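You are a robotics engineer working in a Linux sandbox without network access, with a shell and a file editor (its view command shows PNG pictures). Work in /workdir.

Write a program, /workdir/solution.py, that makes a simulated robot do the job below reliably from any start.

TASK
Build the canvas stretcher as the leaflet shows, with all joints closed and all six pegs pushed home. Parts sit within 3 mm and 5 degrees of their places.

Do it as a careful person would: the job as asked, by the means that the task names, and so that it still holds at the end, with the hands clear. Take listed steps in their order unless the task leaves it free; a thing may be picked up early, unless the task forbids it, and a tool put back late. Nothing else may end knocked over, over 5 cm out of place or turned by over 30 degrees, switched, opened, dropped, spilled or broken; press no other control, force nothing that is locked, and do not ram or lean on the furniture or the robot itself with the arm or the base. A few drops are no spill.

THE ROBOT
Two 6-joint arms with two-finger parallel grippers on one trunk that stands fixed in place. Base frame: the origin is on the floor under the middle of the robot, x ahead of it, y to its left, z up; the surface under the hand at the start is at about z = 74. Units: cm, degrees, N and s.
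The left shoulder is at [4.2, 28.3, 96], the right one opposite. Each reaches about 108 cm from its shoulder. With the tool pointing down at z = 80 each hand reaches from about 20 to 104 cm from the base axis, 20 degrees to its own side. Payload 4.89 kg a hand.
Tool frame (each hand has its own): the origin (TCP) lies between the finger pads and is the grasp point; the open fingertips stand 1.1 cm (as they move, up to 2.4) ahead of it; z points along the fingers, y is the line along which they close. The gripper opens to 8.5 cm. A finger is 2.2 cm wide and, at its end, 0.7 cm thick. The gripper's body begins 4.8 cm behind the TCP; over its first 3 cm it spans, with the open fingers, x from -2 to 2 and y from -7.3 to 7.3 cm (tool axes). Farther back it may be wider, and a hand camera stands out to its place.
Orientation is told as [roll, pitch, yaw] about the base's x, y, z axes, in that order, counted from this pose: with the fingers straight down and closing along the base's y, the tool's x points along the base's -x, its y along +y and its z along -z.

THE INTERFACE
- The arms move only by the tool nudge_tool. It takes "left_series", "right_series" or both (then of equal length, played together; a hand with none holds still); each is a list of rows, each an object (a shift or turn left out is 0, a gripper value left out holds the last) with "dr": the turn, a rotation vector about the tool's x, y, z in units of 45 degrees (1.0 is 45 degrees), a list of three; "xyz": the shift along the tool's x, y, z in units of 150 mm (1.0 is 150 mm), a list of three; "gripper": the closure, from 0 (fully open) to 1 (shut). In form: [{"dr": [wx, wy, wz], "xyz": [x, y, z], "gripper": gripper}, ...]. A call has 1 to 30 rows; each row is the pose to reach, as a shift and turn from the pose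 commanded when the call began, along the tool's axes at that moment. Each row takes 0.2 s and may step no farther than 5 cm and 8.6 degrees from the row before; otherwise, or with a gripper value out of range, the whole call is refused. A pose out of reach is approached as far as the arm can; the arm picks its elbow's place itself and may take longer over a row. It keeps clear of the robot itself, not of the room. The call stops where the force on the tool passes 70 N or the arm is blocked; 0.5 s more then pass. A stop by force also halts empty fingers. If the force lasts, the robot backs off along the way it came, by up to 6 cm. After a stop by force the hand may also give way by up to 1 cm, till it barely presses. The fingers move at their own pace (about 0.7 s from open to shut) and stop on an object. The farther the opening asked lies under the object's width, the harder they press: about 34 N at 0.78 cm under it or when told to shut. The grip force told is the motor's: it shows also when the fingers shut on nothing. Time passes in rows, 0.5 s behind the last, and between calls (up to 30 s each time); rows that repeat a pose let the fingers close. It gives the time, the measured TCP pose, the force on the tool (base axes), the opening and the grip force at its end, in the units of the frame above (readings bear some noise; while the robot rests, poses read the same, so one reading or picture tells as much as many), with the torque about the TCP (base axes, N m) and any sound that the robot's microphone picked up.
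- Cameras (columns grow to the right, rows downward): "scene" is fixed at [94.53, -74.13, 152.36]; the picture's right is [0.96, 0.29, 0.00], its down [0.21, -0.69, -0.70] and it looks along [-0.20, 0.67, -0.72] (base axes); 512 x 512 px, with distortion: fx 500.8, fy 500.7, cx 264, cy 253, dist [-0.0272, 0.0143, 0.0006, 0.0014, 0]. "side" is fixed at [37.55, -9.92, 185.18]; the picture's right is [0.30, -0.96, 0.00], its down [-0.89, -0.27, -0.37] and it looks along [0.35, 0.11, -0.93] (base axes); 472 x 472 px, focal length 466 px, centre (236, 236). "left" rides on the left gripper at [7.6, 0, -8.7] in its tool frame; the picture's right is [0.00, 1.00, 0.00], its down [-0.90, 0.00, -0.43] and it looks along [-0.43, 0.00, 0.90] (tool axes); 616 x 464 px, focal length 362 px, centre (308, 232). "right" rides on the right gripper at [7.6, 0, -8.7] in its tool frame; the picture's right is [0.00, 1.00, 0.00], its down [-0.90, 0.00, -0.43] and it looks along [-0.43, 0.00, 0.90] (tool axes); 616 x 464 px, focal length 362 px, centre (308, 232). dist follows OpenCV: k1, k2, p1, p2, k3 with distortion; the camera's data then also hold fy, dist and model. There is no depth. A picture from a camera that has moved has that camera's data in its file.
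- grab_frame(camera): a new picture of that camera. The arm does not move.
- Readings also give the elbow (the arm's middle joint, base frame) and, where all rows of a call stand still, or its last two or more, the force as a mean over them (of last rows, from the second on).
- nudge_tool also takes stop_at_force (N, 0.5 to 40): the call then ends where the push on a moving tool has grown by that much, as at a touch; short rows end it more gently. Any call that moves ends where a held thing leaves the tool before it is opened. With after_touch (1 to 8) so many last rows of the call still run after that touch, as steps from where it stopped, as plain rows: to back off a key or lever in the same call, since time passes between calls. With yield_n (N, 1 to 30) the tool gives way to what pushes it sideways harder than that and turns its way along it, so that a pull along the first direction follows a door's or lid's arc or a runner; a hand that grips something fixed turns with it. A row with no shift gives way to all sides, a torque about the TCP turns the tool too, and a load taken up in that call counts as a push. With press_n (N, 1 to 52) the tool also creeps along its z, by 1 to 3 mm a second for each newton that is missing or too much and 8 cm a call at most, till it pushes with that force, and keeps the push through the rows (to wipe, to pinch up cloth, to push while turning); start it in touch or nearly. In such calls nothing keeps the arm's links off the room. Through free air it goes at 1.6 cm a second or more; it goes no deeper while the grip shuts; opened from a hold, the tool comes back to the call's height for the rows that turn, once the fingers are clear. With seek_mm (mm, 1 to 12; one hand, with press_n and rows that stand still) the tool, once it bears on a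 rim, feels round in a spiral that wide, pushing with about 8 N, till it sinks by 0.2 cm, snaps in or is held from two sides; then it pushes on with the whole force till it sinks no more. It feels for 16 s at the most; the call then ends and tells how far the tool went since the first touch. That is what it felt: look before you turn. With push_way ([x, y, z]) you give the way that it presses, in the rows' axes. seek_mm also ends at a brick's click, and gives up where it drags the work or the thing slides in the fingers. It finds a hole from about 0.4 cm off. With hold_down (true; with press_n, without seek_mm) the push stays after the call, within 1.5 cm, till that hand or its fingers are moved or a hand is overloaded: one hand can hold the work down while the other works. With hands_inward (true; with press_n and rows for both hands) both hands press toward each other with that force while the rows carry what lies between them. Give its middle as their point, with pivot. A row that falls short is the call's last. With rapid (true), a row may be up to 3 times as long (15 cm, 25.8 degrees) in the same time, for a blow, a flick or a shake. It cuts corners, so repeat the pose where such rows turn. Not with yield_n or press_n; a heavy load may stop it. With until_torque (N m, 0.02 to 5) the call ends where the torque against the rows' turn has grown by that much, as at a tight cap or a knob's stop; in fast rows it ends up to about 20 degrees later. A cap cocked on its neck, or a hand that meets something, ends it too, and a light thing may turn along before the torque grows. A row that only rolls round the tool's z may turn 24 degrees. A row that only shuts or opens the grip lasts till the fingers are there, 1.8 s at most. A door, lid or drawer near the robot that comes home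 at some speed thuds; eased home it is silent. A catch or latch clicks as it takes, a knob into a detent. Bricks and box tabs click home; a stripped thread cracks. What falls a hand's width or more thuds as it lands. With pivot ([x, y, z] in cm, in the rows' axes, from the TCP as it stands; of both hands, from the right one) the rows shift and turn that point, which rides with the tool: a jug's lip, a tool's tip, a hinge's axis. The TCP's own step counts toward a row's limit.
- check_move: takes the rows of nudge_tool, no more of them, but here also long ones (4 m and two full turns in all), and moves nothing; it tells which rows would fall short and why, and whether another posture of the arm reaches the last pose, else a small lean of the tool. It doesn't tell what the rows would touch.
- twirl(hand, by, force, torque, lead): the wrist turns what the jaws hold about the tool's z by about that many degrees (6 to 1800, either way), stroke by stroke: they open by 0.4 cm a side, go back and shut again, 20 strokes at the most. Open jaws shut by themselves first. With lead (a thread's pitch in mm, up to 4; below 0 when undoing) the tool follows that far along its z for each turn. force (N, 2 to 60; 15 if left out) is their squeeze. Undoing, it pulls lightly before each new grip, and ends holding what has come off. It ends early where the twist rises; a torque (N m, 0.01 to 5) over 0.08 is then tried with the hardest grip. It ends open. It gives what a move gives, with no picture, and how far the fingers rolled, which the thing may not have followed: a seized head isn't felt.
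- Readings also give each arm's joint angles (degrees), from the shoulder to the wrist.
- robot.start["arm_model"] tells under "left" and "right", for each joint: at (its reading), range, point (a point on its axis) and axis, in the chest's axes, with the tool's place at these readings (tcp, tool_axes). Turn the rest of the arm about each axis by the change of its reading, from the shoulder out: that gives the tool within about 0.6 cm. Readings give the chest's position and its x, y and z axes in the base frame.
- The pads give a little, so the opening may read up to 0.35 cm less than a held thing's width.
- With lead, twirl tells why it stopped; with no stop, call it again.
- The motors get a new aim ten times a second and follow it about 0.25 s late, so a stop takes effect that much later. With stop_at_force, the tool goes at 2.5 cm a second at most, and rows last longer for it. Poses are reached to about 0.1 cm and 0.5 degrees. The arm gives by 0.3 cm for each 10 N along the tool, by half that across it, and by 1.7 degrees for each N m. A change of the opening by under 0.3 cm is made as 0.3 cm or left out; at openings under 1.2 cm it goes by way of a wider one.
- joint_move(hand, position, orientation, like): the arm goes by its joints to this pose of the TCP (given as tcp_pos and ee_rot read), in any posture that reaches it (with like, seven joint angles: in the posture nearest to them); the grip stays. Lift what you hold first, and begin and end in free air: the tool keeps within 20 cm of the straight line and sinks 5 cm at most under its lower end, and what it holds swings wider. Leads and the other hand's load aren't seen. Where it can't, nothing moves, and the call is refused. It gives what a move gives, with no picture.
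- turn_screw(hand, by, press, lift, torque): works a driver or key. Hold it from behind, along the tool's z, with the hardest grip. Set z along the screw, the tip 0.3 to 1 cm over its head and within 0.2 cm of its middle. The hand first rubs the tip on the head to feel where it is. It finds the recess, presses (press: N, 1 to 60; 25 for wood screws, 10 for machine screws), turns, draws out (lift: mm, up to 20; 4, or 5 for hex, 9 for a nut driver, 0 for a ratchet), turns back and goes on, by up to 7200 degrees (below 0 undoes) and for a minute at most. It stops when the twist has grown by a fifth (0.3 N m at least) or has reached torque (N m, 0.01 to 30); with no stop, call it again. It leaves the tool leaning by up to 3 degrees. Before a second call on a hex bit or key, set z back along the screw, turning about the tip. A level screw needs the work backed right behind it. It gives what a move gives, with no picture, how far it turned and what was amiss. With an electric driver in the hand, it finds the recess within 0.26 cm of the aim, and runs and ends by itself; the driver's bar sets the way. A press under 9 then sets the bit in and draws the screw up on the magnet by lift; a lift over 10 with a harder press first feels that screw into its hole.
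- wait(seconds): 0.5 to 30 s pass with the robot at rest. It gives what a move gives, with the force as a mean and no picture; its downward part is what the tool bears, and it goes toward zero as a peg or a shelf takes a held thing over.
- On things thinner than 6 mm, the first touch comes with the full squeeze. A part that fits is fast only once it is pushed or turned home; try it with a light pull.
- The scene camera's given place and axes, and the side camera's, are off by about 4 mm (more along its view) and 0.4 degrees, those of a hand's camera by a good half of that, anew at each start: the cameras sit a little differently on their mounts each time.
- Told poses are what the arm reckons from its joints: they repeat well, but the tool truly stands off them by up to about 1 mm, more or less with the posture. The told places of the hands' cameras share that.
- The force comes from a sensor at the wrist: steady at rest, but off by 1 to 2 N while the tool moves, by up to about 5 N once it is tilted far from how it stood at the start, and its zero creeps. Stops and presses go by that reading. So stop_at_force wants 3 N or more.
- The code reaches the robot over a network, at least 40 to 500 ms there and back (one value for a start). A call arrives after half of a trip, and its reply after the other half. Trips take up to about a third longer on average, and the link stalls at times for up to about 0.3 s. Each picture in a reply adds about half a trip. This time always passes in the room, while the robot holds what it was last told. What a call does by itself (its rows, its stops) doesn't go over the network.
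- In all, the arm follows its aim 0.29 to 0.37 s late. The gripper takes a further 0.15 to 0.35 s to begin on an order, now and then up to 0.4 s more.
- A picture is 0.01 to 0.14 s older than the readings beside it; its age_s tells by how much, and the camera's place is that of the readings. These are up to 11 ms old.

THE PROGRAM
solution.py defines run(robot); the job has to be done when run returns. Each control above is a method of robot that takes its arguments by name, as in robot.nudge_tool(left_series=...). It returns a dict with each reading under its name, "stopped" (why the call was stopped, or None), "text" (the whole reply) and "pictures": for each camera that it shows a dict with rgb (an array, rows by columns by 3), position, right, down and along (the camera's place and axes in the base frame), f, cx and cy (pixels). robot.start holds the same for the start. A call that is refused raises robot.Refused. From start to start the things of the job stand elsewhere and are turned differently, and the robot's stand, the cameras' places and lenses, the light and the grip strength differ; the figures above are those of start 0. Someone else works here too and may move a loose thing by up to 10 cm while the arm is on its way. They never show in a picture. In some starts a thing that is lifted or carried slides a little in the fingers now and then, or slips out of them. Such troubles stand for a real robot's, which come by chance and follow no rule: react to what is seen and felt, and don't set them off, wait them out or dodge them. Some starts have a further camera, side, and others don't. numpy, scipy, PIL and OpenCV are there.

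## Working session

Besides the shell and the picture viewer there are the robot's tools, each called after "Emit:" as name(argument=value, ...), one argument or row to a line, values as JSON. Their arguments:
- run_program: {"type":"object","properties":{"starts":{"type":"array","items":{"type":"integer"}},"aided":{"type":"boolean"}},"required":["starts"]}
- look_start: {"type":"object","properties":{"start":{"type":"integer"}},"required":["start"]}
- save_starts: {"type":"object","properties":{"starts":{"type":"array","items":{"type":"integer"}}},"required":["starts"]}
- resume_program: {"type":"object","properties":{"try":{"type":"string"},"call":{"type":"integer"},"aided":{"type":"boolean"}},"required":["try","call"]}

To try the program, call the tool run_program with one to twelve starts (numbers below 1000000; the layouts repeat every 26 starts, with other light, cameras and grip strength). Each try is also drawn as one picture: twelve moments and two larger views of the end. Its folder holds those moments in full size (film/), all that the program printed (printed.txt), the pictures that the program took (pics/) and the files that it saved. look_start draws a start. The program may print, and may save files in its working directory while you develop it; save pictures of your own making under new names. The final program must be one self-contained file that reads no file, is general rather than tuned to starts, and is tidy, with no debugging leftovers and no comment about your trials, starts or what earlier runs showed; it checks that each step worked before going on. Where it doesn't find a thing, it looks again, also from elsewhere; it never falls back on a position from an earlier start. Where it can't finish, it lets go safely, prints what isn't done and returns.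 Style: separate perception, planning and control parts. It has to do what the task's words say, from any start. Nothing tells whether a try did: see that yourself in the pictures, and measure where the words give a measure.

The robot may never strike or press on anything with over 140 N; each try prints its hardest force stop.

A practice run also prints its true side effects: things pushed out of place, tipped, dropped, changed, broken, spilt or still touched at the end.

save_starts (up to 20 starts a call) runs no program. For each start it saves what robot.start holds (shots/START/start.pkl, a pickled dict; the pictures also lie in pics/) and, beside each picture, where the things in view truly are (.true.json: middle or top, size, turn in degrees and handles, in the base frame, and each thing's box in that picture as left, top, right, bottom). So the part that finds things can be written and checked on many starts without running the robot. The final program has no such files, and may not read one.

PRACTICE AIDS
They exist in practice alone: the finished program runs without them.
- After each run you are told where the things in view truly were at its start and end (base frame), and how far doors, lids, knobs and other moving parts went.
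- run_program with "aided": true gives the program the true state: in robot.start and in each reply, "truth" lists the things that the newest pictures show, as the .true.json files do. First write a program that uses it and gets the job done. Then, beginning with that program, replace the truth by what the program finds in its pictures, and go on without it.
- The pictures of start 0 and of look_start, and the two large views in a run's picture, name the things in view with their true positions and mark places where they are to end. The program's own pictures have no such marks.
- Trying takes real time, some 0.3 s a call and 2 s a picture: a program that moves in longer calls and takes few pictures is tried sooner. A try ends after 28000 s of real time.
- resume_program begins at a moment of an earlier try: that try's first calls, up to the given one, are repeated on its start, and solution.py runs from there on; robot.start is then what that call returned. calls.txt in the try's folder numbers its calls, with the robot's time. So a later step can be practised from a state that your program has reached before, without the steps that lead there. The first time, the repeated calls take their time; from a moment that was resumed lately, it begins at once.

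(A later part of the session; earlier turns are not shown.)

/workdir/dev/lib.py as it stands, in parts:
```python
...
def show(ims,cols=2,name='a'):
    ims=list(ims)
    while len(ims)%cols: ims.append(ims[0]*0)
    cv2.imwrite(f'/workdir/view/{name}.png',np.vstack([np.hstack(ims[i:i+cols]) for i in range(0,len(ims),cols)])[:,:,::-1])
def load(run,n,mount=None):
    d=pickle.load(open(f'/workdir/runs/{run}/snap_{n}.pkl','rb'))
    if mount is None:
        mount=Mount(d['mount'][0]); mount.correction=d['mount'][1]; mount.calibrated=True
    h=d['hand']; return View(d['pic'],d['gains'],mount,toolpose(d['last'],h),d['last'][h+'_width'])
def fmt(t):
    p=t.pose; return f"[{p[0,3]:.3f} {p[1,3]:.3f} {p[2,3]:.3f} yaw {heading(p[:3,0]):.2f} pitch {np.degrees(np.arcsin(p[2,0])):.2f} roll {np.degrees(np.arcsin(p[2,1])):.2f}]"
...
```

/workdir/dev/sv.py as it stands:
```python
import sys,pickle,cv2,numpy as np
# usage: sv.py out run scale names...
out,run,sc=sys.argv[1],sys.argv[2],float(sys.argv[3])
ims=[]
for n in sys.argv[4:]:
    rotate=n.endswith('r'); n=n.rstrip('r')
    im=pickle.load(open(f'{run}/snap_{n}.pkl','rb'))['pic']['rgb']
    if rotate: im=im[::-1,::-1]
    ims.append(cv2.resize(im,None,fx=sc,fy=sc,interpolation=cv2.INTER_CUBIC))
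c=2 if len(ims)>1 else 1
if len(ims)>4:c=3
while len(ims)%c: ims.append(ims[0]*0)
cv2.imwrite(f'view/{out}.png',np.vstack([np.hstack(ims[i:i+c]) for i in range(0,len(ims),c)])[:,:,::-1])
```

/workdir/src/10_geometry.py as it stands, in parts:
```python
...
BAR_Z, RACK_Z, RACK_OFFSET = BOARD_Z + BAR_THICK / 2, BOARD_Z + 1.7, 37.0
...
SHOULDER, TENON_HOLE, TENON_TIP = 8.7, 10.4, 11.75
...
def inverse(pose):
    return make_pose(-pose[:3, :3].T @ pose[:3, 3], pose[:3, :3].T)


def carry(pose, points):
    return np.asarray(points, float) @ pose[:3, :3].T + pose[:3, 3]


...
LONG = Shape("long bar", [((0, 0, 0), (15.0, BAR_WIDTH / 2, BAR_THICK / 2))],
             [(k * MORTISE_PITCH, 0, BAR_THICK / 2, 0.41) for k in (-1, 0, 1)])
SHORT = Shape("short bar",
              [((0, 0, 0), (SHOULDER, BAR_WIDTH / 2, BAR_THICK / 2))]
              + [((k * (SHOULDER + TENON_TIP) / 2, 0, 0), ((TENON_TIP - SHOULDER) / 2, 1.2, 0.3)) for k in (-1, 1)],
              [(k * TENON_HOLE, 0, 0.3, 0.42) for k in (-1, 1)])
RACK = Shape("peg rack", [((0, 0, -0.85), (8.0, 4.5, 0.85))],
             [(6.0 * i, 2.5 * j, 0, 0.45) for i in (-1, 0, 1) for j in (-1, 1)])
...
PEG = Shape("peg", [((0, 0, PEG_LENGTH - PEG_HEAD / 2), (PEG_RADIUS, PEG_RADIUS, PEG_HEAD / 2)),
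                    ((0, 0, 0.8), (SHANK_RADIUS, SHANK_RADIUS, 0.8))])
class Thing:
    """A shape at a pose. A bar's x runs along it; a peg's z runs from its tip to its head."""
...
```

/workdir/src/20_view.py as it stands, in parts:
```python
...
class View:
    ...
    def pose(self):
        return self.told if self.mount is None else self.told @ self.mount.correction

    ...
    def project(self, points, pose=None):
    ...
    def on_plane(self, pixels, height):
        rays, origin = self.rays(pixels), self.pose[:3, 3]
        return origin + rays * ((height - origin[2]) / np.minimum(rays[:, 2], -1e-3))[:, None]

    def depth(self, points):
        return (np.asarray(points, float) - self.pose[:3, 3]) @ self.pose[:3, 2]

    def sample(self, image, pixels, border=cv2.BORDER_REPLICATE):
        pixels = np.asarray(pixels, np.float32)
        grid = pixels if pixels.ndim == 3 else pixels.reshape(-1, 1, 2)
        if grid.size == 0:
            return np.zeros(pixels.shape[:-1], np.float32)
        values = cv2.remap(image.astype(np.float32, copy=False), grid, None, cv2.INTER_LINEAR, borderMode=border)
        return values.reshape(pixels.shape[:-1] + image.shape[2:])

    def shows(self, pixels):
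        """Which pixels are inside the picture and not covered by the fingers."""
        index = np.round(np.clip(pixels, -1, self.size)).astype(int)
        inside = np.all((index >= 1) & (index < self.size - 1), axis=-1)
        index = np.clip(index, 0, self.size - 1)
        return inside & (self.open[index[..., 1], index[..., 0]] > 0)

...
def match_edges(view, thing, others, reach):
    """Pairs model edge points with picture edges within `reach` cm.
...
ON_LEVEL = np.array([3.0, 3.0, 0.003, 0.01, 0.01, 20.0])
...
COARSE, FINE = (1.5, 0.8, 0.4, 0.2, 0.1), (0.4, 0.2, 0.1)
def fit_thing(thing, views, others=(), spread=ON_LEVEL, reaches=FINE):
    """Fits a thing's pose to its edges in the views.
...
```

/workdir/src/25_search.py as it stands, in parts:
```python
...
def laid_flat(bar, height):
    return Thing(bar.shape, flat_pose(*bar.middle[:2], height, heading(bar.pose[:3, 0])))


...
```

```bash
cd /workdir && sed -n 1,120p runs/012_start0/printed.txt | grep -v "^ *pegpeg" | cut -c1-230
```

```text
   0 > set_up 
  19   < calibrate #9 right True [-0.019  0.125  0.106 -0.054  0.298 -0.005] [78.994 -38.017 76.600 yaw -0.16 p 0.00 r 0.00]
  19 > survey 
  58   < calibrate #27 left True [ 0.091 -0.166 -0.059 -0.224 -0.264 -0.029] [75.724 31.109 75.859 yaw 99.62 p 0.03 r -1.02]
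  58 < survey #27 
          peg rack[78.956 -38.090 76.601 yaw -0.19 p 0.00 r 0.00]
          long bar[80.403 -10.123 75.801 yaw 90.59 p -0.00 r -0.00]
          long bar[91.509 -13.065 75.801 yaw 93.43 p -0.00 r 0.00]
          short bar[87.511 37.873 75.800 yaw 65.27 p 0.00 r 0.00]
          short bar[75.714 31.179 75.800 yaw 99.57 p -0.00 r 0.00]
          short bar[65.645 26.996 75.800 yaw 88.71 p -0.00 r -0.00]
  58 > stow_peg pegpeg[[ 86.618 -28.122  76.3  ] axis [0. 0. 1.]]
  58   > set_peg peg rack
  63     < inspect #29 right peg peg[[ 86.595 -28.026  76.3  ] axis [-0.  0.  1.]] err [-0.01 -0.03  0.  ] tilt 0
  75     < take #29 right w 1.41 open 3.0 cost 0.0 at [ 86.49 -28.    79.19] yaw -89 lean 0 F [0.4 0.5 0.1]
  78     held peg #30 tip moved [-0.069  0.022  0.001] axis [0.008 0.    0.   ]
  86 > stow_peg pegpeg[[69.648 -9.91  76.3  ] axis [0. 0. 1.]]
  86   > set_peg peg rack
Looking again: things are not where they were
  90 > recover 
  92 > survey 
 114 < survey #42 
          peg rack[78.942 -38.077 76.602 yaw -0.15 p -0.00 r -0.00]
          long bar[91.493 -13.070 75.801 yaw 93.42 p -0.00 r 0.00]
          long bar[86.487 -17.610 75.801 yaw 90.84 p -0.00 r 0.00]
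          short bar[87.518 37.861 75.800 yaw 65.29 p -0.00 r 0.00]
          short bar[75.713 31.172 75.800 yaw 99.59 p -0.00 r 0.00]
          short bar[65.653 26.958 75.800 yaw 88.64 p -0.00 r 0.00]
 114 > stow_peg pegpeg[[69.64  -9.899 76.3  ] axis [0. 0. 1.]]
 114   > set_peg peg rack
 118     < inspect #44 right peg peg[[69.702 -9.94  76.3  ] axis [-0. -0.  1.]] err [ 0.   -0.04 -0.  ] tilt 0
 130     < take #44 right w 1.37 open 3.0 cost 0.0 at [69.66 -9.97 79.19] yaw -15 lean 0 F [0.  0.  0.3]
 133     held peg #45 tip moved [-0.026  0.001  0.003] axis [0.017 0.    0.   ]
 141 > stow_peg pegpeg[[ 64.041 -18.934  76.3  ] axis [0. 0. 1.]]
 141   > set_peg peg rack
 145     < inspect #47 right peg peg[[ 64.109 -18.946  76.3  ] axis [-0.  0.  1.]] err [ 0.01 -0.05  0.  ] tilt 0
 157     < take #47 right w 1.41 open 3.0 cost 0.0 at [ 64.1  -18.96  79.14] yaw -105 lean 0 F [0.5 0.2 0.4]
 159     · right {} stopped in row 10 (right hand): the held thing left the tool; the comm F [-0.4  0.8 -0.7] miss [-0.008 -0.018 -0.058] w 0.22 
Looking again: the right hand lost what it held
 159 > recover 
 161 > survey 
 183 < survey #57 
          peg rack[78.952 -38.102 76.601 yaw -0.16 p 0.00 r -0.00]
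          long bar[91.508 -13.087 75.801 yaw 93.43 p -0.00 r 0.00]
          long bar[86.502 -17.622 75.801 yaw 90.87 p -0.00 r 0.00]
          short bar[75.708 31.198 75.800 yaw 99.57 p -0.00 r 0.00]
          short bar[87.515 37.894 75.800 yaw 65.24 p -0.00 r 0.00]
          short bar[65.653 26.989 75.800 yaw 88.64 p -0.00 r 0.00]
 183 > stow_peg pegpeg[[ 92.734 -39.875  76.3  ] axis [0. 0. 1.]]
 183   > set_peg peg rack
 187     < inspect #59 right peg peg[[ 92.706 -39.41   76.3  ] axis [-0. -0.  1.]] err [ 0.01 -0.01 -0.  ] tilt 0
 199     < take #59 right w 1.41 open 3.0 cost 0.0 at [ 92.72 -39.48  79.17] yaw -30 lean 0 F [-0.1  1.   0.7]
 202     held peg #60 tip moved [0.021 0.011 0.006] axis [ 0.029 -0.     0.   ]
 210 > stow_peg pegpeg[[ 86.874 -43.919  76.3  ] axis [0. 0. 1.]]
 210   > set_peg peg rack
 214     < inspect #62 right peg peg[[ 86.874 -43.685  76.3  ] axis [-0.  0.  1.]] err [-0.03  0.02 -0.  ] tilt 0
 226     < take #62 right w 1.41 open 3.0 cost 3.4 at [ 86.85 -43.68  79.21] yaw -75 lean 0 F [1.2 0.9 0.3]
 229     held peg #63 tip moved [-0.003 -0.001  0.003] axis [ 0.015 -0.     0.   ]
 237 > stow_peg pegpeg[[ 81.687 -32.15   76.3  ] axis [0. 0. 1.]]
 237   > set_peg peg rack
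 241     < inspect #65 right peg peg[[ 81.732 -31.953  76.3  ] axis [-0. -0.  1.]] err [ 0.03 -0.05  0.  ] tilt 0
 253     < take #65 right w 1.41 open 3.0 cost 2.7 at [ 81.75 -31.95  79.19] yaw 90 lean 0 F [0.3 0.7 0.3]
 256     held peg #66 tip moved [ 0.041 -0.006  0.003] axis [ 0.017 -0.     0.   ]
 264 > stow_peg pegpeg[[ 76.473 -32.771  76.3  ] axis [0. 0. 1.]]
 264   > set_peg peg rack[ 72.975 -40.504  76.6  ]
 268     < inspect #68 right peg peg[[ 76.545 -32.624  76.371] axis [-0.006 -0.003  1.   ]] err [ 0.05 -0.02  0.07] tilt 0
 280     < take #68 right w 1.37 open 3.0 cost 3.3 at [ 76.49 -32.63  79.24] yaw 0 lean 0 F [0.5 0.8 0.2]
 283     held peg #69 tip moved [0.028 0.    0.005] axis [ 0.025 -0.     0.   ]
 291 > park long bar[91.508 -13.087 75.801 yaw 93.43 p -0.00 r 0.00]
 293   < inspect #70 right long bar [91.520 -13.008 75.800 yaw 93.33 p -0.00 r 0.00] err [ 0.02 -0.01  0.  ] tilt 0
 305   < take #70 right w 3.4 open 4.4 cost 9.5 at [ 91.92 -20.12  77.75] yaw -267 lean 30 F [-0.3  0.5  0.6]
 310   · right {'stop_at_force': 4}  F [ 1.3 -0.3  2.7] miss [-0.048  0.027  0.122] w 3.4 
 312   < put_down #70 [79.153 2.458 75.800 yaw -0.20 p 0.00 r 0.00]
 312 > seat_first [86.502 -17.622 75.801 yaw -89.13 p 0.00 r -0.00][72.385 -31.788 75.800 yaw -0.20 p 0.00 r 0.00]
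 312   > bring long bar[86.502 -17.622 75.801 yaw 90.87 p -0.00 r 0.00]
 315     < inspect #71 right long bar [86.501 -17.578 75.800 yaw 90.74 p -0.00 r -0.00] err [ 0.   -0.08  0.  ] tilt 0
 326     < take #71 right w 3.4 open 5.4 cost 1.9 at [ 86.47 -14.55  77.48] yaw -89 lean 0 F [ 0.3  1.4 -0.1]
 334     · right {'stop_at_force': 4} stopped in row 7 (right hand): the force on the tool changed by as muc F [0.2 1.8 0.4] miss [ 0.054 -0.042  0.06 ] w 3.4 
 336     < put_down #71 [72.395 -28.789 75.800 yaw 179.80 p 0.00 r 0.00]
 336 > seat_first [72.447 -28.822 75.805 yaw -0.10 p -0.10 r 0.10][72.385 -31.788 75.800 yaw -0.20 p 0.00 r 0.00]
 339   < inspect #72 right long bar [72.417 -28.851 75.800 yaw 179.81 p -0.00 r -0.00] err [ 0.02 -0.05 -0.  ] tilt 0
 352   < take #73 right w 3.4 open 5.4 cost 2.8 at [ 68.34 -28.88  77.53] yaw -1 lean 0 F [0.8 1.4 0.1]
 353   · right {'stop_at_force': 6}  F [0.  2.5 0.9] miss [0.035 0.036 0.04 ] w 3.4 
 358   < review #74 A [-6.491 1.776 75.800 yaw -0.02 p 0.00 r 0.00] rack [78.993 -38.074 76.600 yaw -0.04 p 0.00 r 0.00] gaps {}
 358 > bring short bar[65.653 26.989 75.800 yaw 88.64 p -0.00 r 0.00]
 360   < inspect #75 right short bar [65.725 26.815 75.800 yaw 88.60 p -0.00 r -0.00] err [ 0.02 -0.08  0.  ] tilt 0
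 372   < take #75 right w 3.4 open 5.4 cost 1.5 at [65.7  25.35 77.48] yaw 89 lean 0 F [ 0.4  1.2 -0.3]
 379   · right {'stop_at_force': 5}  F [1.  1.6 2.7] miss [0.022 0.006 0.01 ] w 3.4 
 380   · right {'stop_at_force': 4} stopped in row 7 (right hand): the force on the tool changed by as muc F [1.4 2.1 1.1] miss [ 0.002 -0.014  0.24 ] w 3.4 
 382   < put_down #75 [85.819 -16.856 75.800 yaw 89.95 p 0.00 r -0.00]
 382 > bring short bar[85.823 -16.870 75.990 yaw 89.90 p 0.00 r 0.00]
 385   < inspect #76 right short bar [85.835 -16.911 75.800 yaw 89.80 p -0.00 r -0.00] err [ 0.03 -0.11  0.  ] tilt 0
 394   < take #76 right w 3.4 open 5.4 cost 1.0 at [ 85.82 -16.87  77.49] yaw 90 lean 0 F [0.6 0.7 0.5]
 399   · right {'stop_at_force': 4}  F [0.6 1.7 2.2] miss [0.011 0.066 0.05 ] w 3.4 
 401   < put_down #76 [85.819 -16.856 75.800 yaw 89.95 p 0.00 r -0.00]
 401 > join_short 1
 410   · right {'stop_at_force': 6}  F [0.2 1.9 0.8] miss [-0.053 -0.017 -0.02 ] w 5.4 
 416   < take #77 right w 3.4 open 5.4 cost 1.0 at [ 85.76 -23.14  77.46] yaw 90 lean 0 F [1.1 1.8 0.9]
 418   · right {'stop_at_force': 6}  F [0.1 2.4 0.4] miss [ 0.063 -0.034  0.01 ] w 3.4 
 420   · right {'stop_at_force': 6}  F [0.1 2.2 0.5] miss [ 0.124 -0.054  0.01 ] w 3.4 
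 424   · right {'stop_at_force': 6}  F [ 0.2  2.1 -0.4] miss [ 0.032 -0.096  0.011] w 3.4 
 426   < line_up #82 [ 0.06  -0.015  0.     0.    -0.    -0.186]
```

```bash
cd /workdir && python3 - <<'E'
import pickle
for n in (186,193,195,196):
    d=pickle.load(open(f'runs/012_start0/snap_{n}.pkl','rb'))
    print(n,d['last']['right_tcp_pos'])
    for t in d['truth']: 
        if 'peg' not in t['name'] or 'rack' in t['name']: print('  ',{k:v for k,v in t.items() if k!='box'})
E
python3 dev/sv.py a runs/012_start0 1.3 186 193 195 196; ls -la --time-style=full-iso runs/011_start*/printed.txt runs/011_start*/snap_1.pkl
```

```text
186 [78.96, -23.71, 89.05]
   {'name': 'long stretcher bar', 'centre': [79.1, 2.5, 75.8], 'size': [3.4, 30.0, 1.8], 'yaw': 90.0, 'tilt': 0, 'foot_top_z': [74.9, 76.7]}
   {'name': 'short stretcher bar', 'centre': [92.0, -21.4, 75.8], 'size': [23.5, 3.4, 1.8], 'yaw': -89.0, 'tilt': 0, 'foot_top_z': [74.9, 76.7]}
   {'name': 'short stretcher bar', 'centre': [78.9, -21.6, 75.8], 'size': [23.5, 3.4, 1.8], 'yaw': 90.0, 'tilt': 0, 'foot_top_z': [74.9, 76.7]}
   {'name': 'short stretcher bar', 'centre': [87.4, 37.8, 75.8], 'size': [23.5, 3.4, 1.8], 'yaw': 65.0, 'tilt': 0, 'foot_top_z': [74.9, 76.7]}
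   {'name': 'long stretcher bar', 'centre': [78.9, -31.8, 75.8], 'size': [3.4, 30.0, 1.8], 'yaw': -90.0, 'tilt': 0, 'foot_top_z': [74.9, 76.7]}
   {'name': 'stretcher work board', 'centre': [79.0, -1.0, 75.3], 'size': [88.0, 32.0, 2.6], 'yaw': -90.0, 'tilt': 0, 'foot_top_z': [74.0, 76.6]}
193 [65.68, -23.81, 89.04]
   {'name': 'long stretcher bar', 'centre': [79.1, 2.5, 75.8], 'size': [3.4, 30.0, 1.8], 'yaw': 90.0, 'tilt': 0, 'foot_top_z': [74.9, 76.7]}
   {'name': 'short stretcher bar', 'centre': [92.0, -21.4, 75.8], 'size': [23.5, 3.4, 1.8], 'yaw': -89.0, 'tilt': 0, 'foot_top_z': [74.9, 76.7]}
   {'name': 'short stretcher bar', 'centre': [78.9, -21.6, 75.8], 'size': [23.5, 3.4, 1.8], 'yaw': 90.0, 'tilt': 0, 'foot_top_z': [74.9, 76.7]}
   {'name': 'short stretcher bar', 'centre': [65.6, -21.6, 75.8], 'size': [23.5, 3.4, 1.8], 'yaw': 90.0, 'tilt': 0, 'foot_top_z': [74.9, 76.7]}
   {'name': 'long stretcher bar', 'centre': [79.0, -31.8, 75.8], 'size': [3.4, 30.0, 1.8], 'yaw': -90.0, 'tilt': 0, 'foot_top_z': [74.9, 76.7]}
   {'name': 'stretcher work board', 'centre': [79.0, -1.0, 75.3], 'size': [88.0, 32.0, 2.6], 'yaw': -90.0, 'tilt': 0, 'foot_top_z': [74.0, 76.6]}
195 [78.94, -26.04, 94.76]
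   {'name': 'long stretcher bar', 'centre': [79.0, -6.5, 75.8], 'size': [3.4, 30.0, 1.8], 'yaw': 90.0, 'tilt': 0, 'foot_top_z': [74.9, 76.7]}
   {'name': 'short stretcher bar', 'centre': [92.0, -21.4, 75.8], 'size': [23.5, 3.4, 1.8], 'yaw': -89.0, 'tilt': 0, 'foot_top_z': [74.9, 76.7]}
   {'name': 'short stretcher bar', 'centre': [78.9, -21.6, 75.8], 'size': [23.5, 3.4, 1.8], 'yaw': 90.0, 'tilt': 0, 'foot_top_z': [74.9, 76.7]}
   {'name': 'short stretcher bar', 'centre': [65.6, -21.6, 75.8], 'size': [23.5, 3.4, 1.8], 'yaw': 90.0, 'tilt': 0, 'foot_top_z': [74.9, 76.7]}
   {'name': 'long stretcher bar', 'centre': [79.0, -31.8, 75.8], 'size': [3.4, 30.0, 1.8], 'yaw': -90.0, 'tilt': 0, 'foot_top_z': [74.9, 76.7]}
   {'name': 'stretcher work board', 'centre': [79.0, -1.0, 75.3], 'size': [88.0, 32.0, 2.6], 'yaw': -90.0, 'tilt': 0, 'foot_top_z': [74.0, 76.6]}
196 [78.96, -14.76, 94.67]
   {'name': 'long stretcher bar', 'centre': [79.0, -6.5, 75.8], 'size': [3.4, 30.0, 1.8], 'yaw': 90.0, 'tilt': 0, 'foot_top_z': [74.9, 76.7]}
   {'name': 'short stretcher bar', 'centre': [92.0, -21.4, 75.8], 'size': [23.5, 3.4, 1.8], 'yaw': -89.0, 'tilt': 0, 'foot_top_z': [74.9, 76.7]}
   {'name': 'short stretcher bar', 'centre': [78.9, -21.6, 75.8], 'size': [23.5, 3.4, 1.8], 'yaw': 90.0, 'tilt': 0, 'foot_top_z': [74.9, 76.7]}
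   {'name': 'short stretcher bar', 'centre': [65.6, -21.6, 75.8], 'size': [23.5, 3.4, 1.8], 'yaw': 90.0, 'tilt': 0, 'foot_top_z': [74.9, 76.7]}
   {'name': 'long stretcher bar', 'centre': [79.0, -31.8, 75.8], 'size': [3.4, 30.0, 1.8], 'yaw': -90.0, 'tilt': 0, 'foot_top_z': [74.9, 76.7]}
   {'name': 'stretcher work board', 'centre': [79.0, -1.0, 75.3], 'size': [88.0, 32.0, 2.6], 'yaw': -90.0, 'tilt': 0, 'foot_top_z': [74.0, 76.6]}
   {'name': 'stretcher leaflet', 'centre': [109.8, 10.4, 87.3], 'size': [42.0, 19.3, 26.5], 'yaw': -92.0, 'tilt': 0, 'foot_top_z': [74.0, 100.5]}
-rw-r--r-- 1 agent agent   1172 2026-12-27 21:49:24.249831846 +0000 runs/011_start10/printed.txt
-rw-r--r-- 1 agent agent 861752 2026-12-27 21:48:50.539469168 +0000 runs/011_start10/snap_1.pkl
-rw-r--r-- 1 agent agent   1175 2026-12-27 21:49:23.373831814 +0000 runs/011_start12/printed.txt
-rw-r--r-- 1 agent agent 861766 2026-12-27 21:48:50.059042977 +0000 runs/011_start12/snap_1.pkl
-rw-r--r-- 1 agent agent   1175 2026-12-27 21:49:24.889831869 +0000 runs/011_start14/printed.txt
-rw-r--r-- 1 agent agent 861765 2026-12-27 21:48:53.796256854 +0000 runs/011_start14/snap_1.pkl
-rw-r--r-- 1 agent agent   1158 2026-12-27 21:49:19.997831690 +0000 runs/011_start19/printed.txt
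-rw-r--r-- 1 agent agent 861767 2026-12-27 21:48:49.961398273 +0000 runs/011_start19/snap_1.pkl
-rw-r--r-- 1 agent agent   1173 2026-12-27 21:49:26.449831926 +0000 runs/011_start21/printed.txt
-rw-r--r-- 1 agent agent 861754 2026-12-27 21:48:54.723245319 +0000 runs/011_start21/snap_1.pkl
-rw-r--r-- 1 agent agent   1173 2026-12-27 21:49:20.761831718 +0000 runs/011_start4/printed.txt
-rw-r--r-- 1 agent agent 861759 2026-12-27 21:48:49.354539169 +0000 runs/011_start4/snap_1.pkl
```

View /workdir/view/a.png

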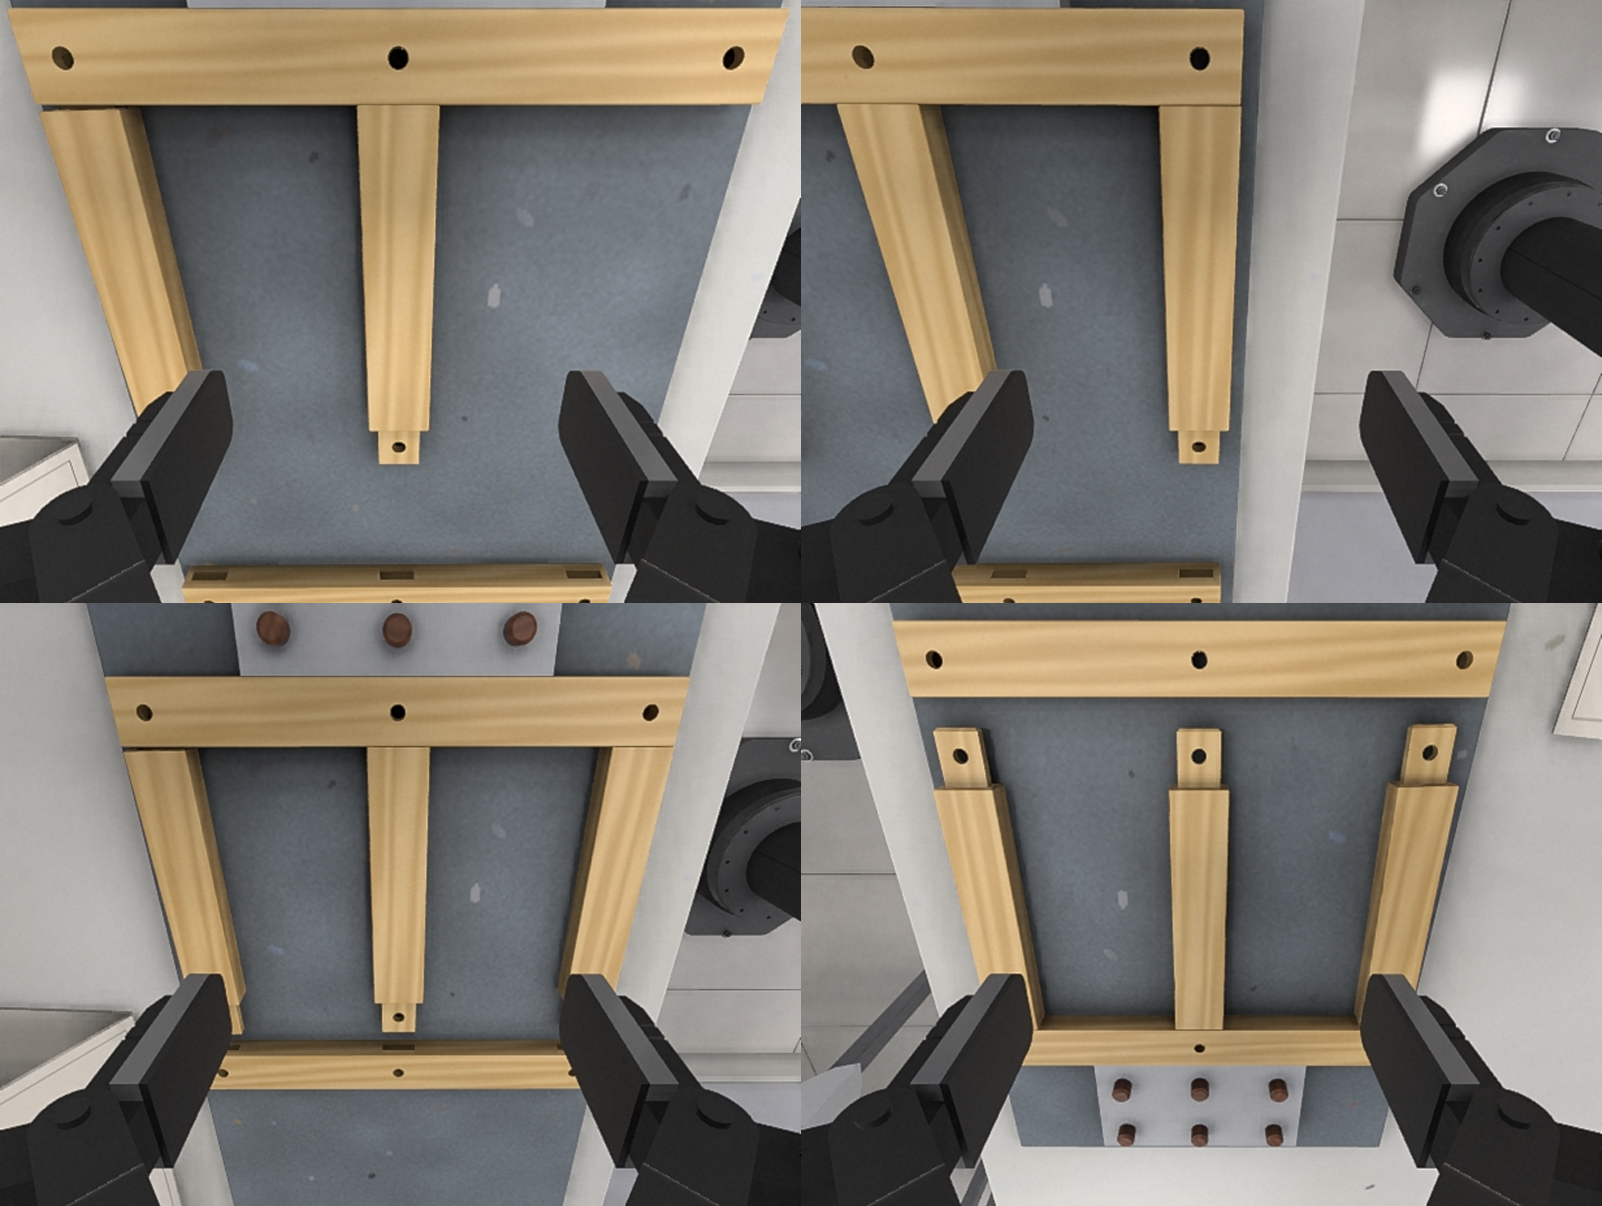

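```bash
cd /workdir && cat > dev/t7.py <<'E'
from lib import *
def ortho(v,x0,x1,y0,y1,z,cell=0.02):
    x,y=np.meshgrid(np.arange(x0,x1,cell),np.arange(y0,y1,cell))
    P=np.stack([x,y,x*0+z],-1); return v.sample(v.rgb,v.project(P))
v=load('012_start0',196); v2=load('012_start0',186)
for vv,name in ((v,196),(v2,186)):
  for z in (76.7,76.1):
    im=ortho(vv,78.8,79.0,-34.5,-4,z); p=im.mean(1); w=p[:,0]-p[:,2]; g=p[:,1]
    ys=np.arange(-34.5,-4,0.02)
    for ch,nm in ((w,'warm'),(g,'light')):
        d=ndimage.gaussian_filter1d(ch,2,order=1); idx=[i for i in range(1,len(d)-1) if abs(d[i])>=abs(d[i-1]) and abs(d[i])>abs(d[i+1]) and abs(d[i])>2.5]
        print(name,z,nm,[(round(ys[i],2),round(float(d[i]),1)) for i in idx])
ims=[np.clip(ortho(v,75,83,-15,-7,z,0.0125),0,255).astype(np.uint8) for z in (76.7,76.1)]+[np.clip(ortho(v2,75,83,-35,-27,z,0.0125),0,255).astype(np.uint8) for z in (76.7,76.1)]
show(ims)
E
cd dev && python3 t7.py
```

```text
196 76.7 warm [(np.float64(-33.66), 4.0), (np.float64(-32.28), -2.7), (np.float64(-13.04), -2.5), (np.float64(-11.58), -6.1), (np.float64(-10.86), 6.4), (np.float64(-9.78), -6.9), (np.float64(-8.26), 8.3), (np.float64(-6.92), -7.3), (np.float64(-6.22), 6.8), (np.float64(-4.86), -8.6)]
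196 76.7 light [(np.float64(-32.38), -14.9), (np.float64(-31.62), 11.4), (np.float64(-30.3), -8.7), (np.float64(-30.16), 8.6), (np.float64(-13.04), -13.9), (np.float64(-12.88), 4.9), (np.float64(-12.6), 2.5), (np.float64(-11.6), -19.2), (np.float64(-10.82), 22.9), (np.float64(-9.94), -5.0), (np.float64(-9.8), -14.3), (np.float64(-8.24), 16.4), (np.float64(-6.94), -24.0), (np.float64(-6.18), 19.8), (np.float64(-4.88), -17.6)]
196 76.1 warm [(np.float64(-34.26), 3.9), (np.float64(-32.84), -2.5), (np.float64(-11.68), -5.9), (np.float64(-10.94), 6.3), (np.float64(-9.82), -6.7), (np.float64(-8.28), 8.1), (np.float64(-6.92), -7.2), (np.float64(-6.2), 6.7), (np.float64(-4.8), -8.6)]
196 76.1 light [(np.float64(-32.94), -14.8), (np.float64(-32.16), 11.0), (np.float64(-30.82), -8.6), (np.float64(-30.68), 8.6), (np.float64(-13.18), -13.6), (np.float64(-13.02), 4.9), (np.float64(-11.7), -19.0), (np.float64(-10.9), 22.7), (np.float64(-10.0), -5.0), (np.float64(-9.86), -14.0), (np.float64(-8.26), 16.2), (np.float64(-6.94), -23.8), (np.float64(-6.16), 19.6), (np.float64(-4.82), -17.6)]
186 76.7 warm [(np.float64(-33.52), 9.3), (np.float64(-32.22), -6.7), (np.float64(-31.44), 8.7), (np.float64(-12.1), -6.8), (np.float64(-11.42), 3.1), (np.float64(-10.5), -5.9)]
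186 76.7 light [(np.float64(-33.58), -3.4), (np.float64(-33.48), 5.4), (np.float64(-32.24), -20.4), (np.float64(-31.44), 24.1), (np.float64(-30.18), -6.1), (np.float64(-30.08), 5.7), (np.float64(-12.16), -20.3), (np.float64(-11.9), 5.4), (np.float64(-11.4), 18.2), (np.float64(-10.5), -12.8)]
186 76.1 warm [(np.float64(-33.58), 9.0), (np.float64(-32.26), -6.5), (np.float64(-31.46), 8.6), (np.float64(-11.56), -6.7), (np.float64(-10.86), 3.0), (np.float64(-9.9), -5.8)]
186 76.1 light [(np.float64(-33.64), -3.4), (np.float64(-33.54), 5.3), (np.float64(-32.26), -19.9), (np.float64(-31.44), 24.1), (np.float64(-30.16), -6.3), (np.float64(-30.06), 5.9), (np.float64(-11.62), -19.8), (np.float64(-11.34), 5.3), (np.float64(-10.84), 17.9), (np.float64(-9.92), -12.6)]
```

View /workdir/view/a.png

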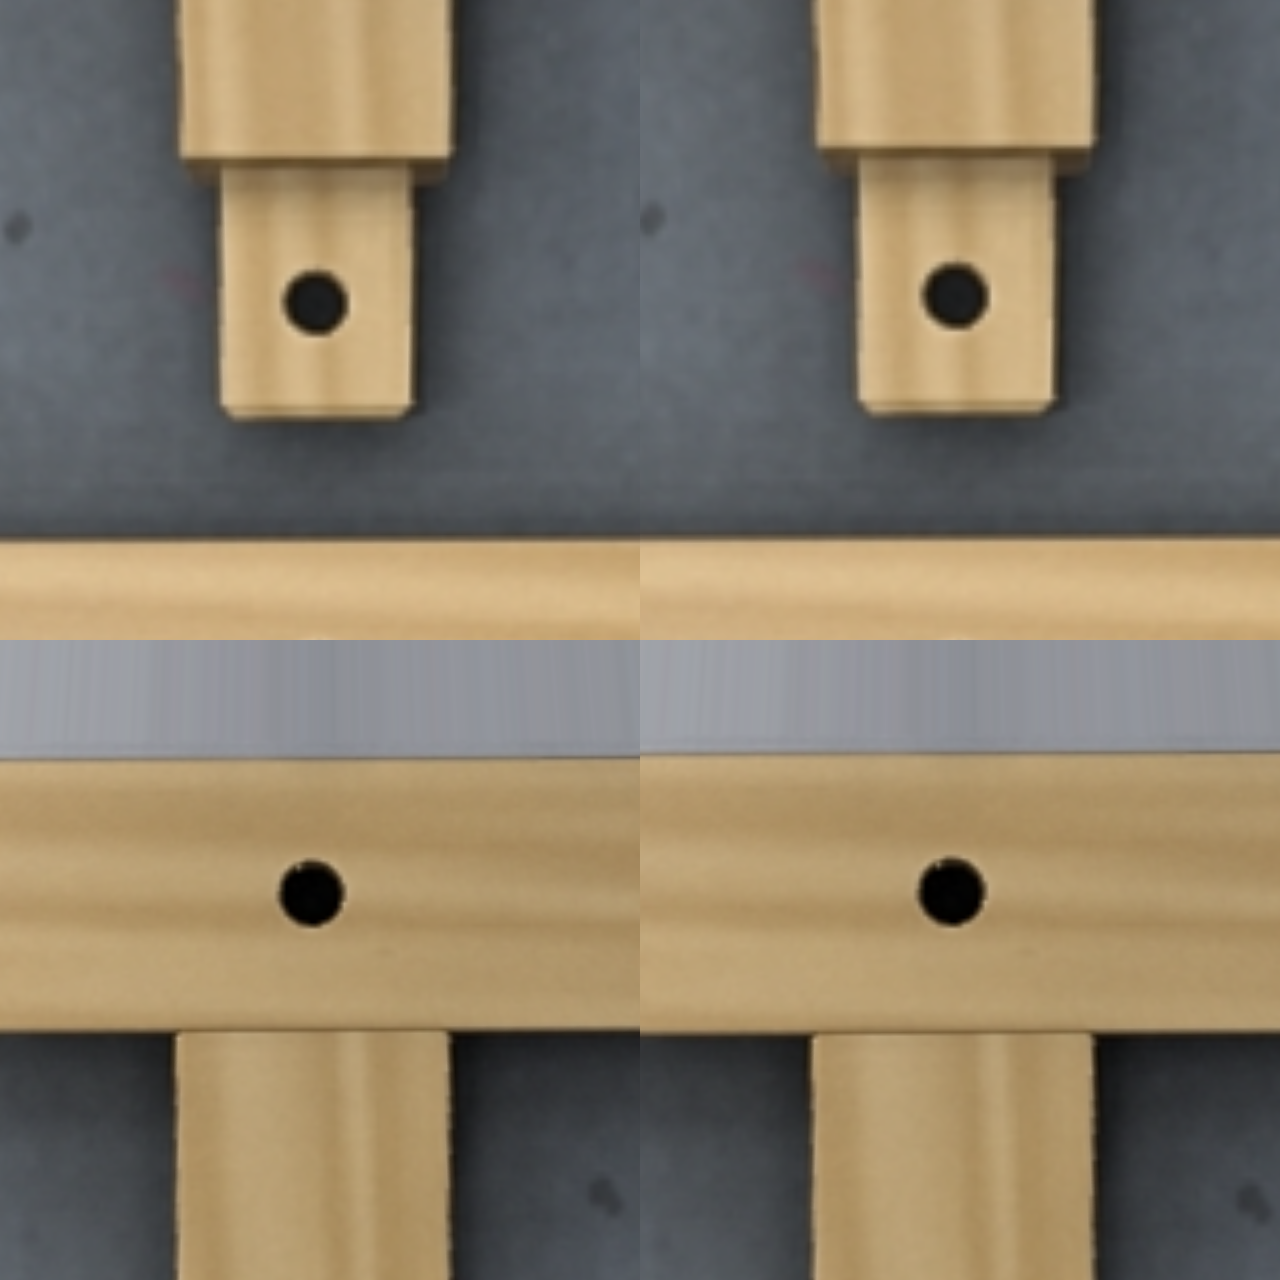

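```bash
cd /workdir && sed -i 's/^SHOULDER, TENON_HOLE, TENON_TIP = .*/SHOULDER, TENON_HOLE, TENON_TIP = 8.55, 10.25, 11.75/' src/10_geometry.py && cat > dev/t8.py <<'E'
from lib import *
SH={s.name:s for s in (LONG,SHORT,RACK,PEG)}
def things(run,n): return [Thing(SH[a],b) for a,b in pickle.load(open(f'/workdir/runs/{run}/snap_{n}.pkl','rb'))['things']]
def dims(v,t,others):
    pts,nr,fd,w,n=match_edges(v,t,list(others),0.25)
    out=[]
    for h in t.shape.holes:
        m=(w>1.2)&(np.abs(pts[:,0]-h[0])<1)
        if m.sum()>=10:
            P=carry(inverse(t.pose),v.on_plane(fd[m],t.pose[2,3]+h[2]))[:,:2]
            s=np.linalg.lstsq(np.c_[2*P,np.ones(len(P))],(P**2).sum(1),rcond=None)[0]
            out.append(f'hole {s[0]:.3f},{s[1]:.3f} r{np.sqrt(s[2]+s[0]**2+s[1]**2):.3f}')
    for e in (SHOULDER,-SHOULDER,15,-15):
        m=(np.abs(pts[:,0]-e)<0.003)&(pts[:,2]>0.89)
        if m.sum()>=2: out.append(f'end {np.median(carry(inverse(t.pose),v.on_plane(fd[m],t.pose[2,3]+0.9))[:,0]):.3f}')
    return out
for n in (70,71,72,75,76,179,187,188,189,194,195,196):
    v=load('012_start0',n); T=things('012_start0',n)
    for t in T:
        if t.shape in (LONG,SHORT) and v.shows(v.project(t.middle)) and v.depth(t.middle)<32:
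            o=[x for x in T if x is not t]
            f,s,h=fit_thing(laid_flat(t,BAR_Z),[v],o,ON_LEVEL,COARSE)
            print(n,t.shape.name,round(s,2),fmt(f)[:30],dims(v,f,o))
E
cd dev && python3 t8.py
```

```text
70 long bar 0.99 [91.520 -13.008 75.800 yaw 93. ['hole 0.015,-0.002 r0.393', 'hole 13.332,-0.013 r0.380', 'end 14.971']
70 long bar 1.0 [86.500 -17.529 75.800 yaw 90. ['hole -0.000,0.000 r0.395', 'hole 13.318,0.002 r0.385', 'end 14.986']
71 long bar 0.99 [86.501 -17.578 75.800 yaw 90. ['hole -13.329,-0.002 r0.380', 'hole 0.009,-0.003 r0.392', 'end -15.053']
72 long bar 1.0 [72.417 -28.851 75.800 yaw 179 ['hole -13.316,0.003 r0.398', 'hole 0.013,0.009 r0.392', 'hole 13.319,0.017 r0.391', 'end 14.971', 'end -14.985']
75 short bar 0.96 [75.758 31.021 75.800 yaw 99.6 ['hole -10.263,-0.006 r0.420', 'hole 10.357,-0.019 r0.409', 'end 8.628']
75 short bar 1.0 [87.435 37.705 75.800 yaw 65.5 ['hole -10.252,0.005 r0.409']
75 short bar 0.95 [65.725 26.844 75.800 yaw 88.6 ['hole -10.256,-0.003 r0.415', 'hole 10.371,-0.008 r0.404', 'end 8.621', 'end -8.558']
76 long bar 0.99 [79.169 2.605 75.800 yaw 0.06  ['hole -0.003,0.036 r0.382', 'hole 13.326,0.031 r0.387', 'end 14.991']
76 short bar 0.96 [85.834 -16.887 75.800 yaw 89. ['hole -10.260,-0.002 r0.411', 'hole 10.368,-0.008 r0.400', 'end 8.634']
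179 short bar 1.0 [87.386 37.686 75.800 yaw 65.3 ['hole -10.269,0.001 r0.405', 'hole 10.375,-0.040 r0.400', 'end 8.610']
179 short bar 0.97 [75.678 31.024 75.800 yaw 99.5 ['hole -10.261,-0.008 r0.416', 'hole 10.338,-0.025 r0.406', 'end 8.614', 'end -8.550']
187 short bar 0.89 [87.391 37.702 75.800 yaw 65.2 ['hole -10.250,-0.003 r0.426', 'hole 10.555,0.001 r0.435', 'end 8.794']
188 long bar 1.0 [79.084 2.487 75.800 yaw -0.14 ['hole 0.000,-0.009 r0.405']
188 short bar 0.94 [73.042 16.456 75.800 yaw 44.5 ['hole -10.258,-0.003 r0.414', 'hole 10.365,0.004 r0.409', 'end 8.613']
189 long bar 1.0 [79.171 2.467 75.800 yaw 0.05  ['hole -13.300,0.042 r0.385', 'end -15.018']
189 short bar 0.96 [65.702 -16.868 75.800 yaw 89. ['hole -10.258,-0.002 r0.412', 'hole 10.363,-0.005 r0.398', 'end 8.630']
189 short bar 1.0 [78.880 -21.565 75.800 yaw -90 ['hole -10.259,0.011 r0.407', 'end -8.524']
194 long bar 1.0 [79.146 2.490 75.800 yaw 0.12  ['hole 0.004,-0.002 r0.394', 'hole 13.353,-0.000 r0.396', 'end 14.960']
195 long bar 1.0 [78.922 -31.860 75.800 yaw -0. ['hole -13.324,0.010 r0.397', 'hole -0.001,0.007 r0.388', 'hole 13.325,0.006 r0.402', 'end 14.976', 'end -14.989']
195 short bar 0.97 [65.633 -21.687 75.800 yaw -90 []
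195 short bar 1.0 [78.923 -21.492 75.800 yaw -90 ['hole -10.252,0.008 r0.391', 'end -8.540']
195 short bar 1.0 [91.996 -21.420 75.800 yaw -88 []
196 long bar 1.0 [78.992 -6.554 75.800 yaw -0.1 ['hole -13.300,0.008 r0.396', 'hole -0.007,-0.001 r0.392', 'hole 13.301,0.003 r0.406', 'end 14.951', 'end -14.954']
196 short bar 1.0 [65.638 -21.517 75.800 yaw -90 ['hole -10.251,-0.003 r0.405']
196 short bar 1.0 [78.910 -21.557 75.800 yaw -90 ['hole -10.250,-0.001 r0.403']
196 short bar 1.0 [91.990 -21.393 75.800 yaw -88 ['hole -10.251,-0.001 r0.411']
```

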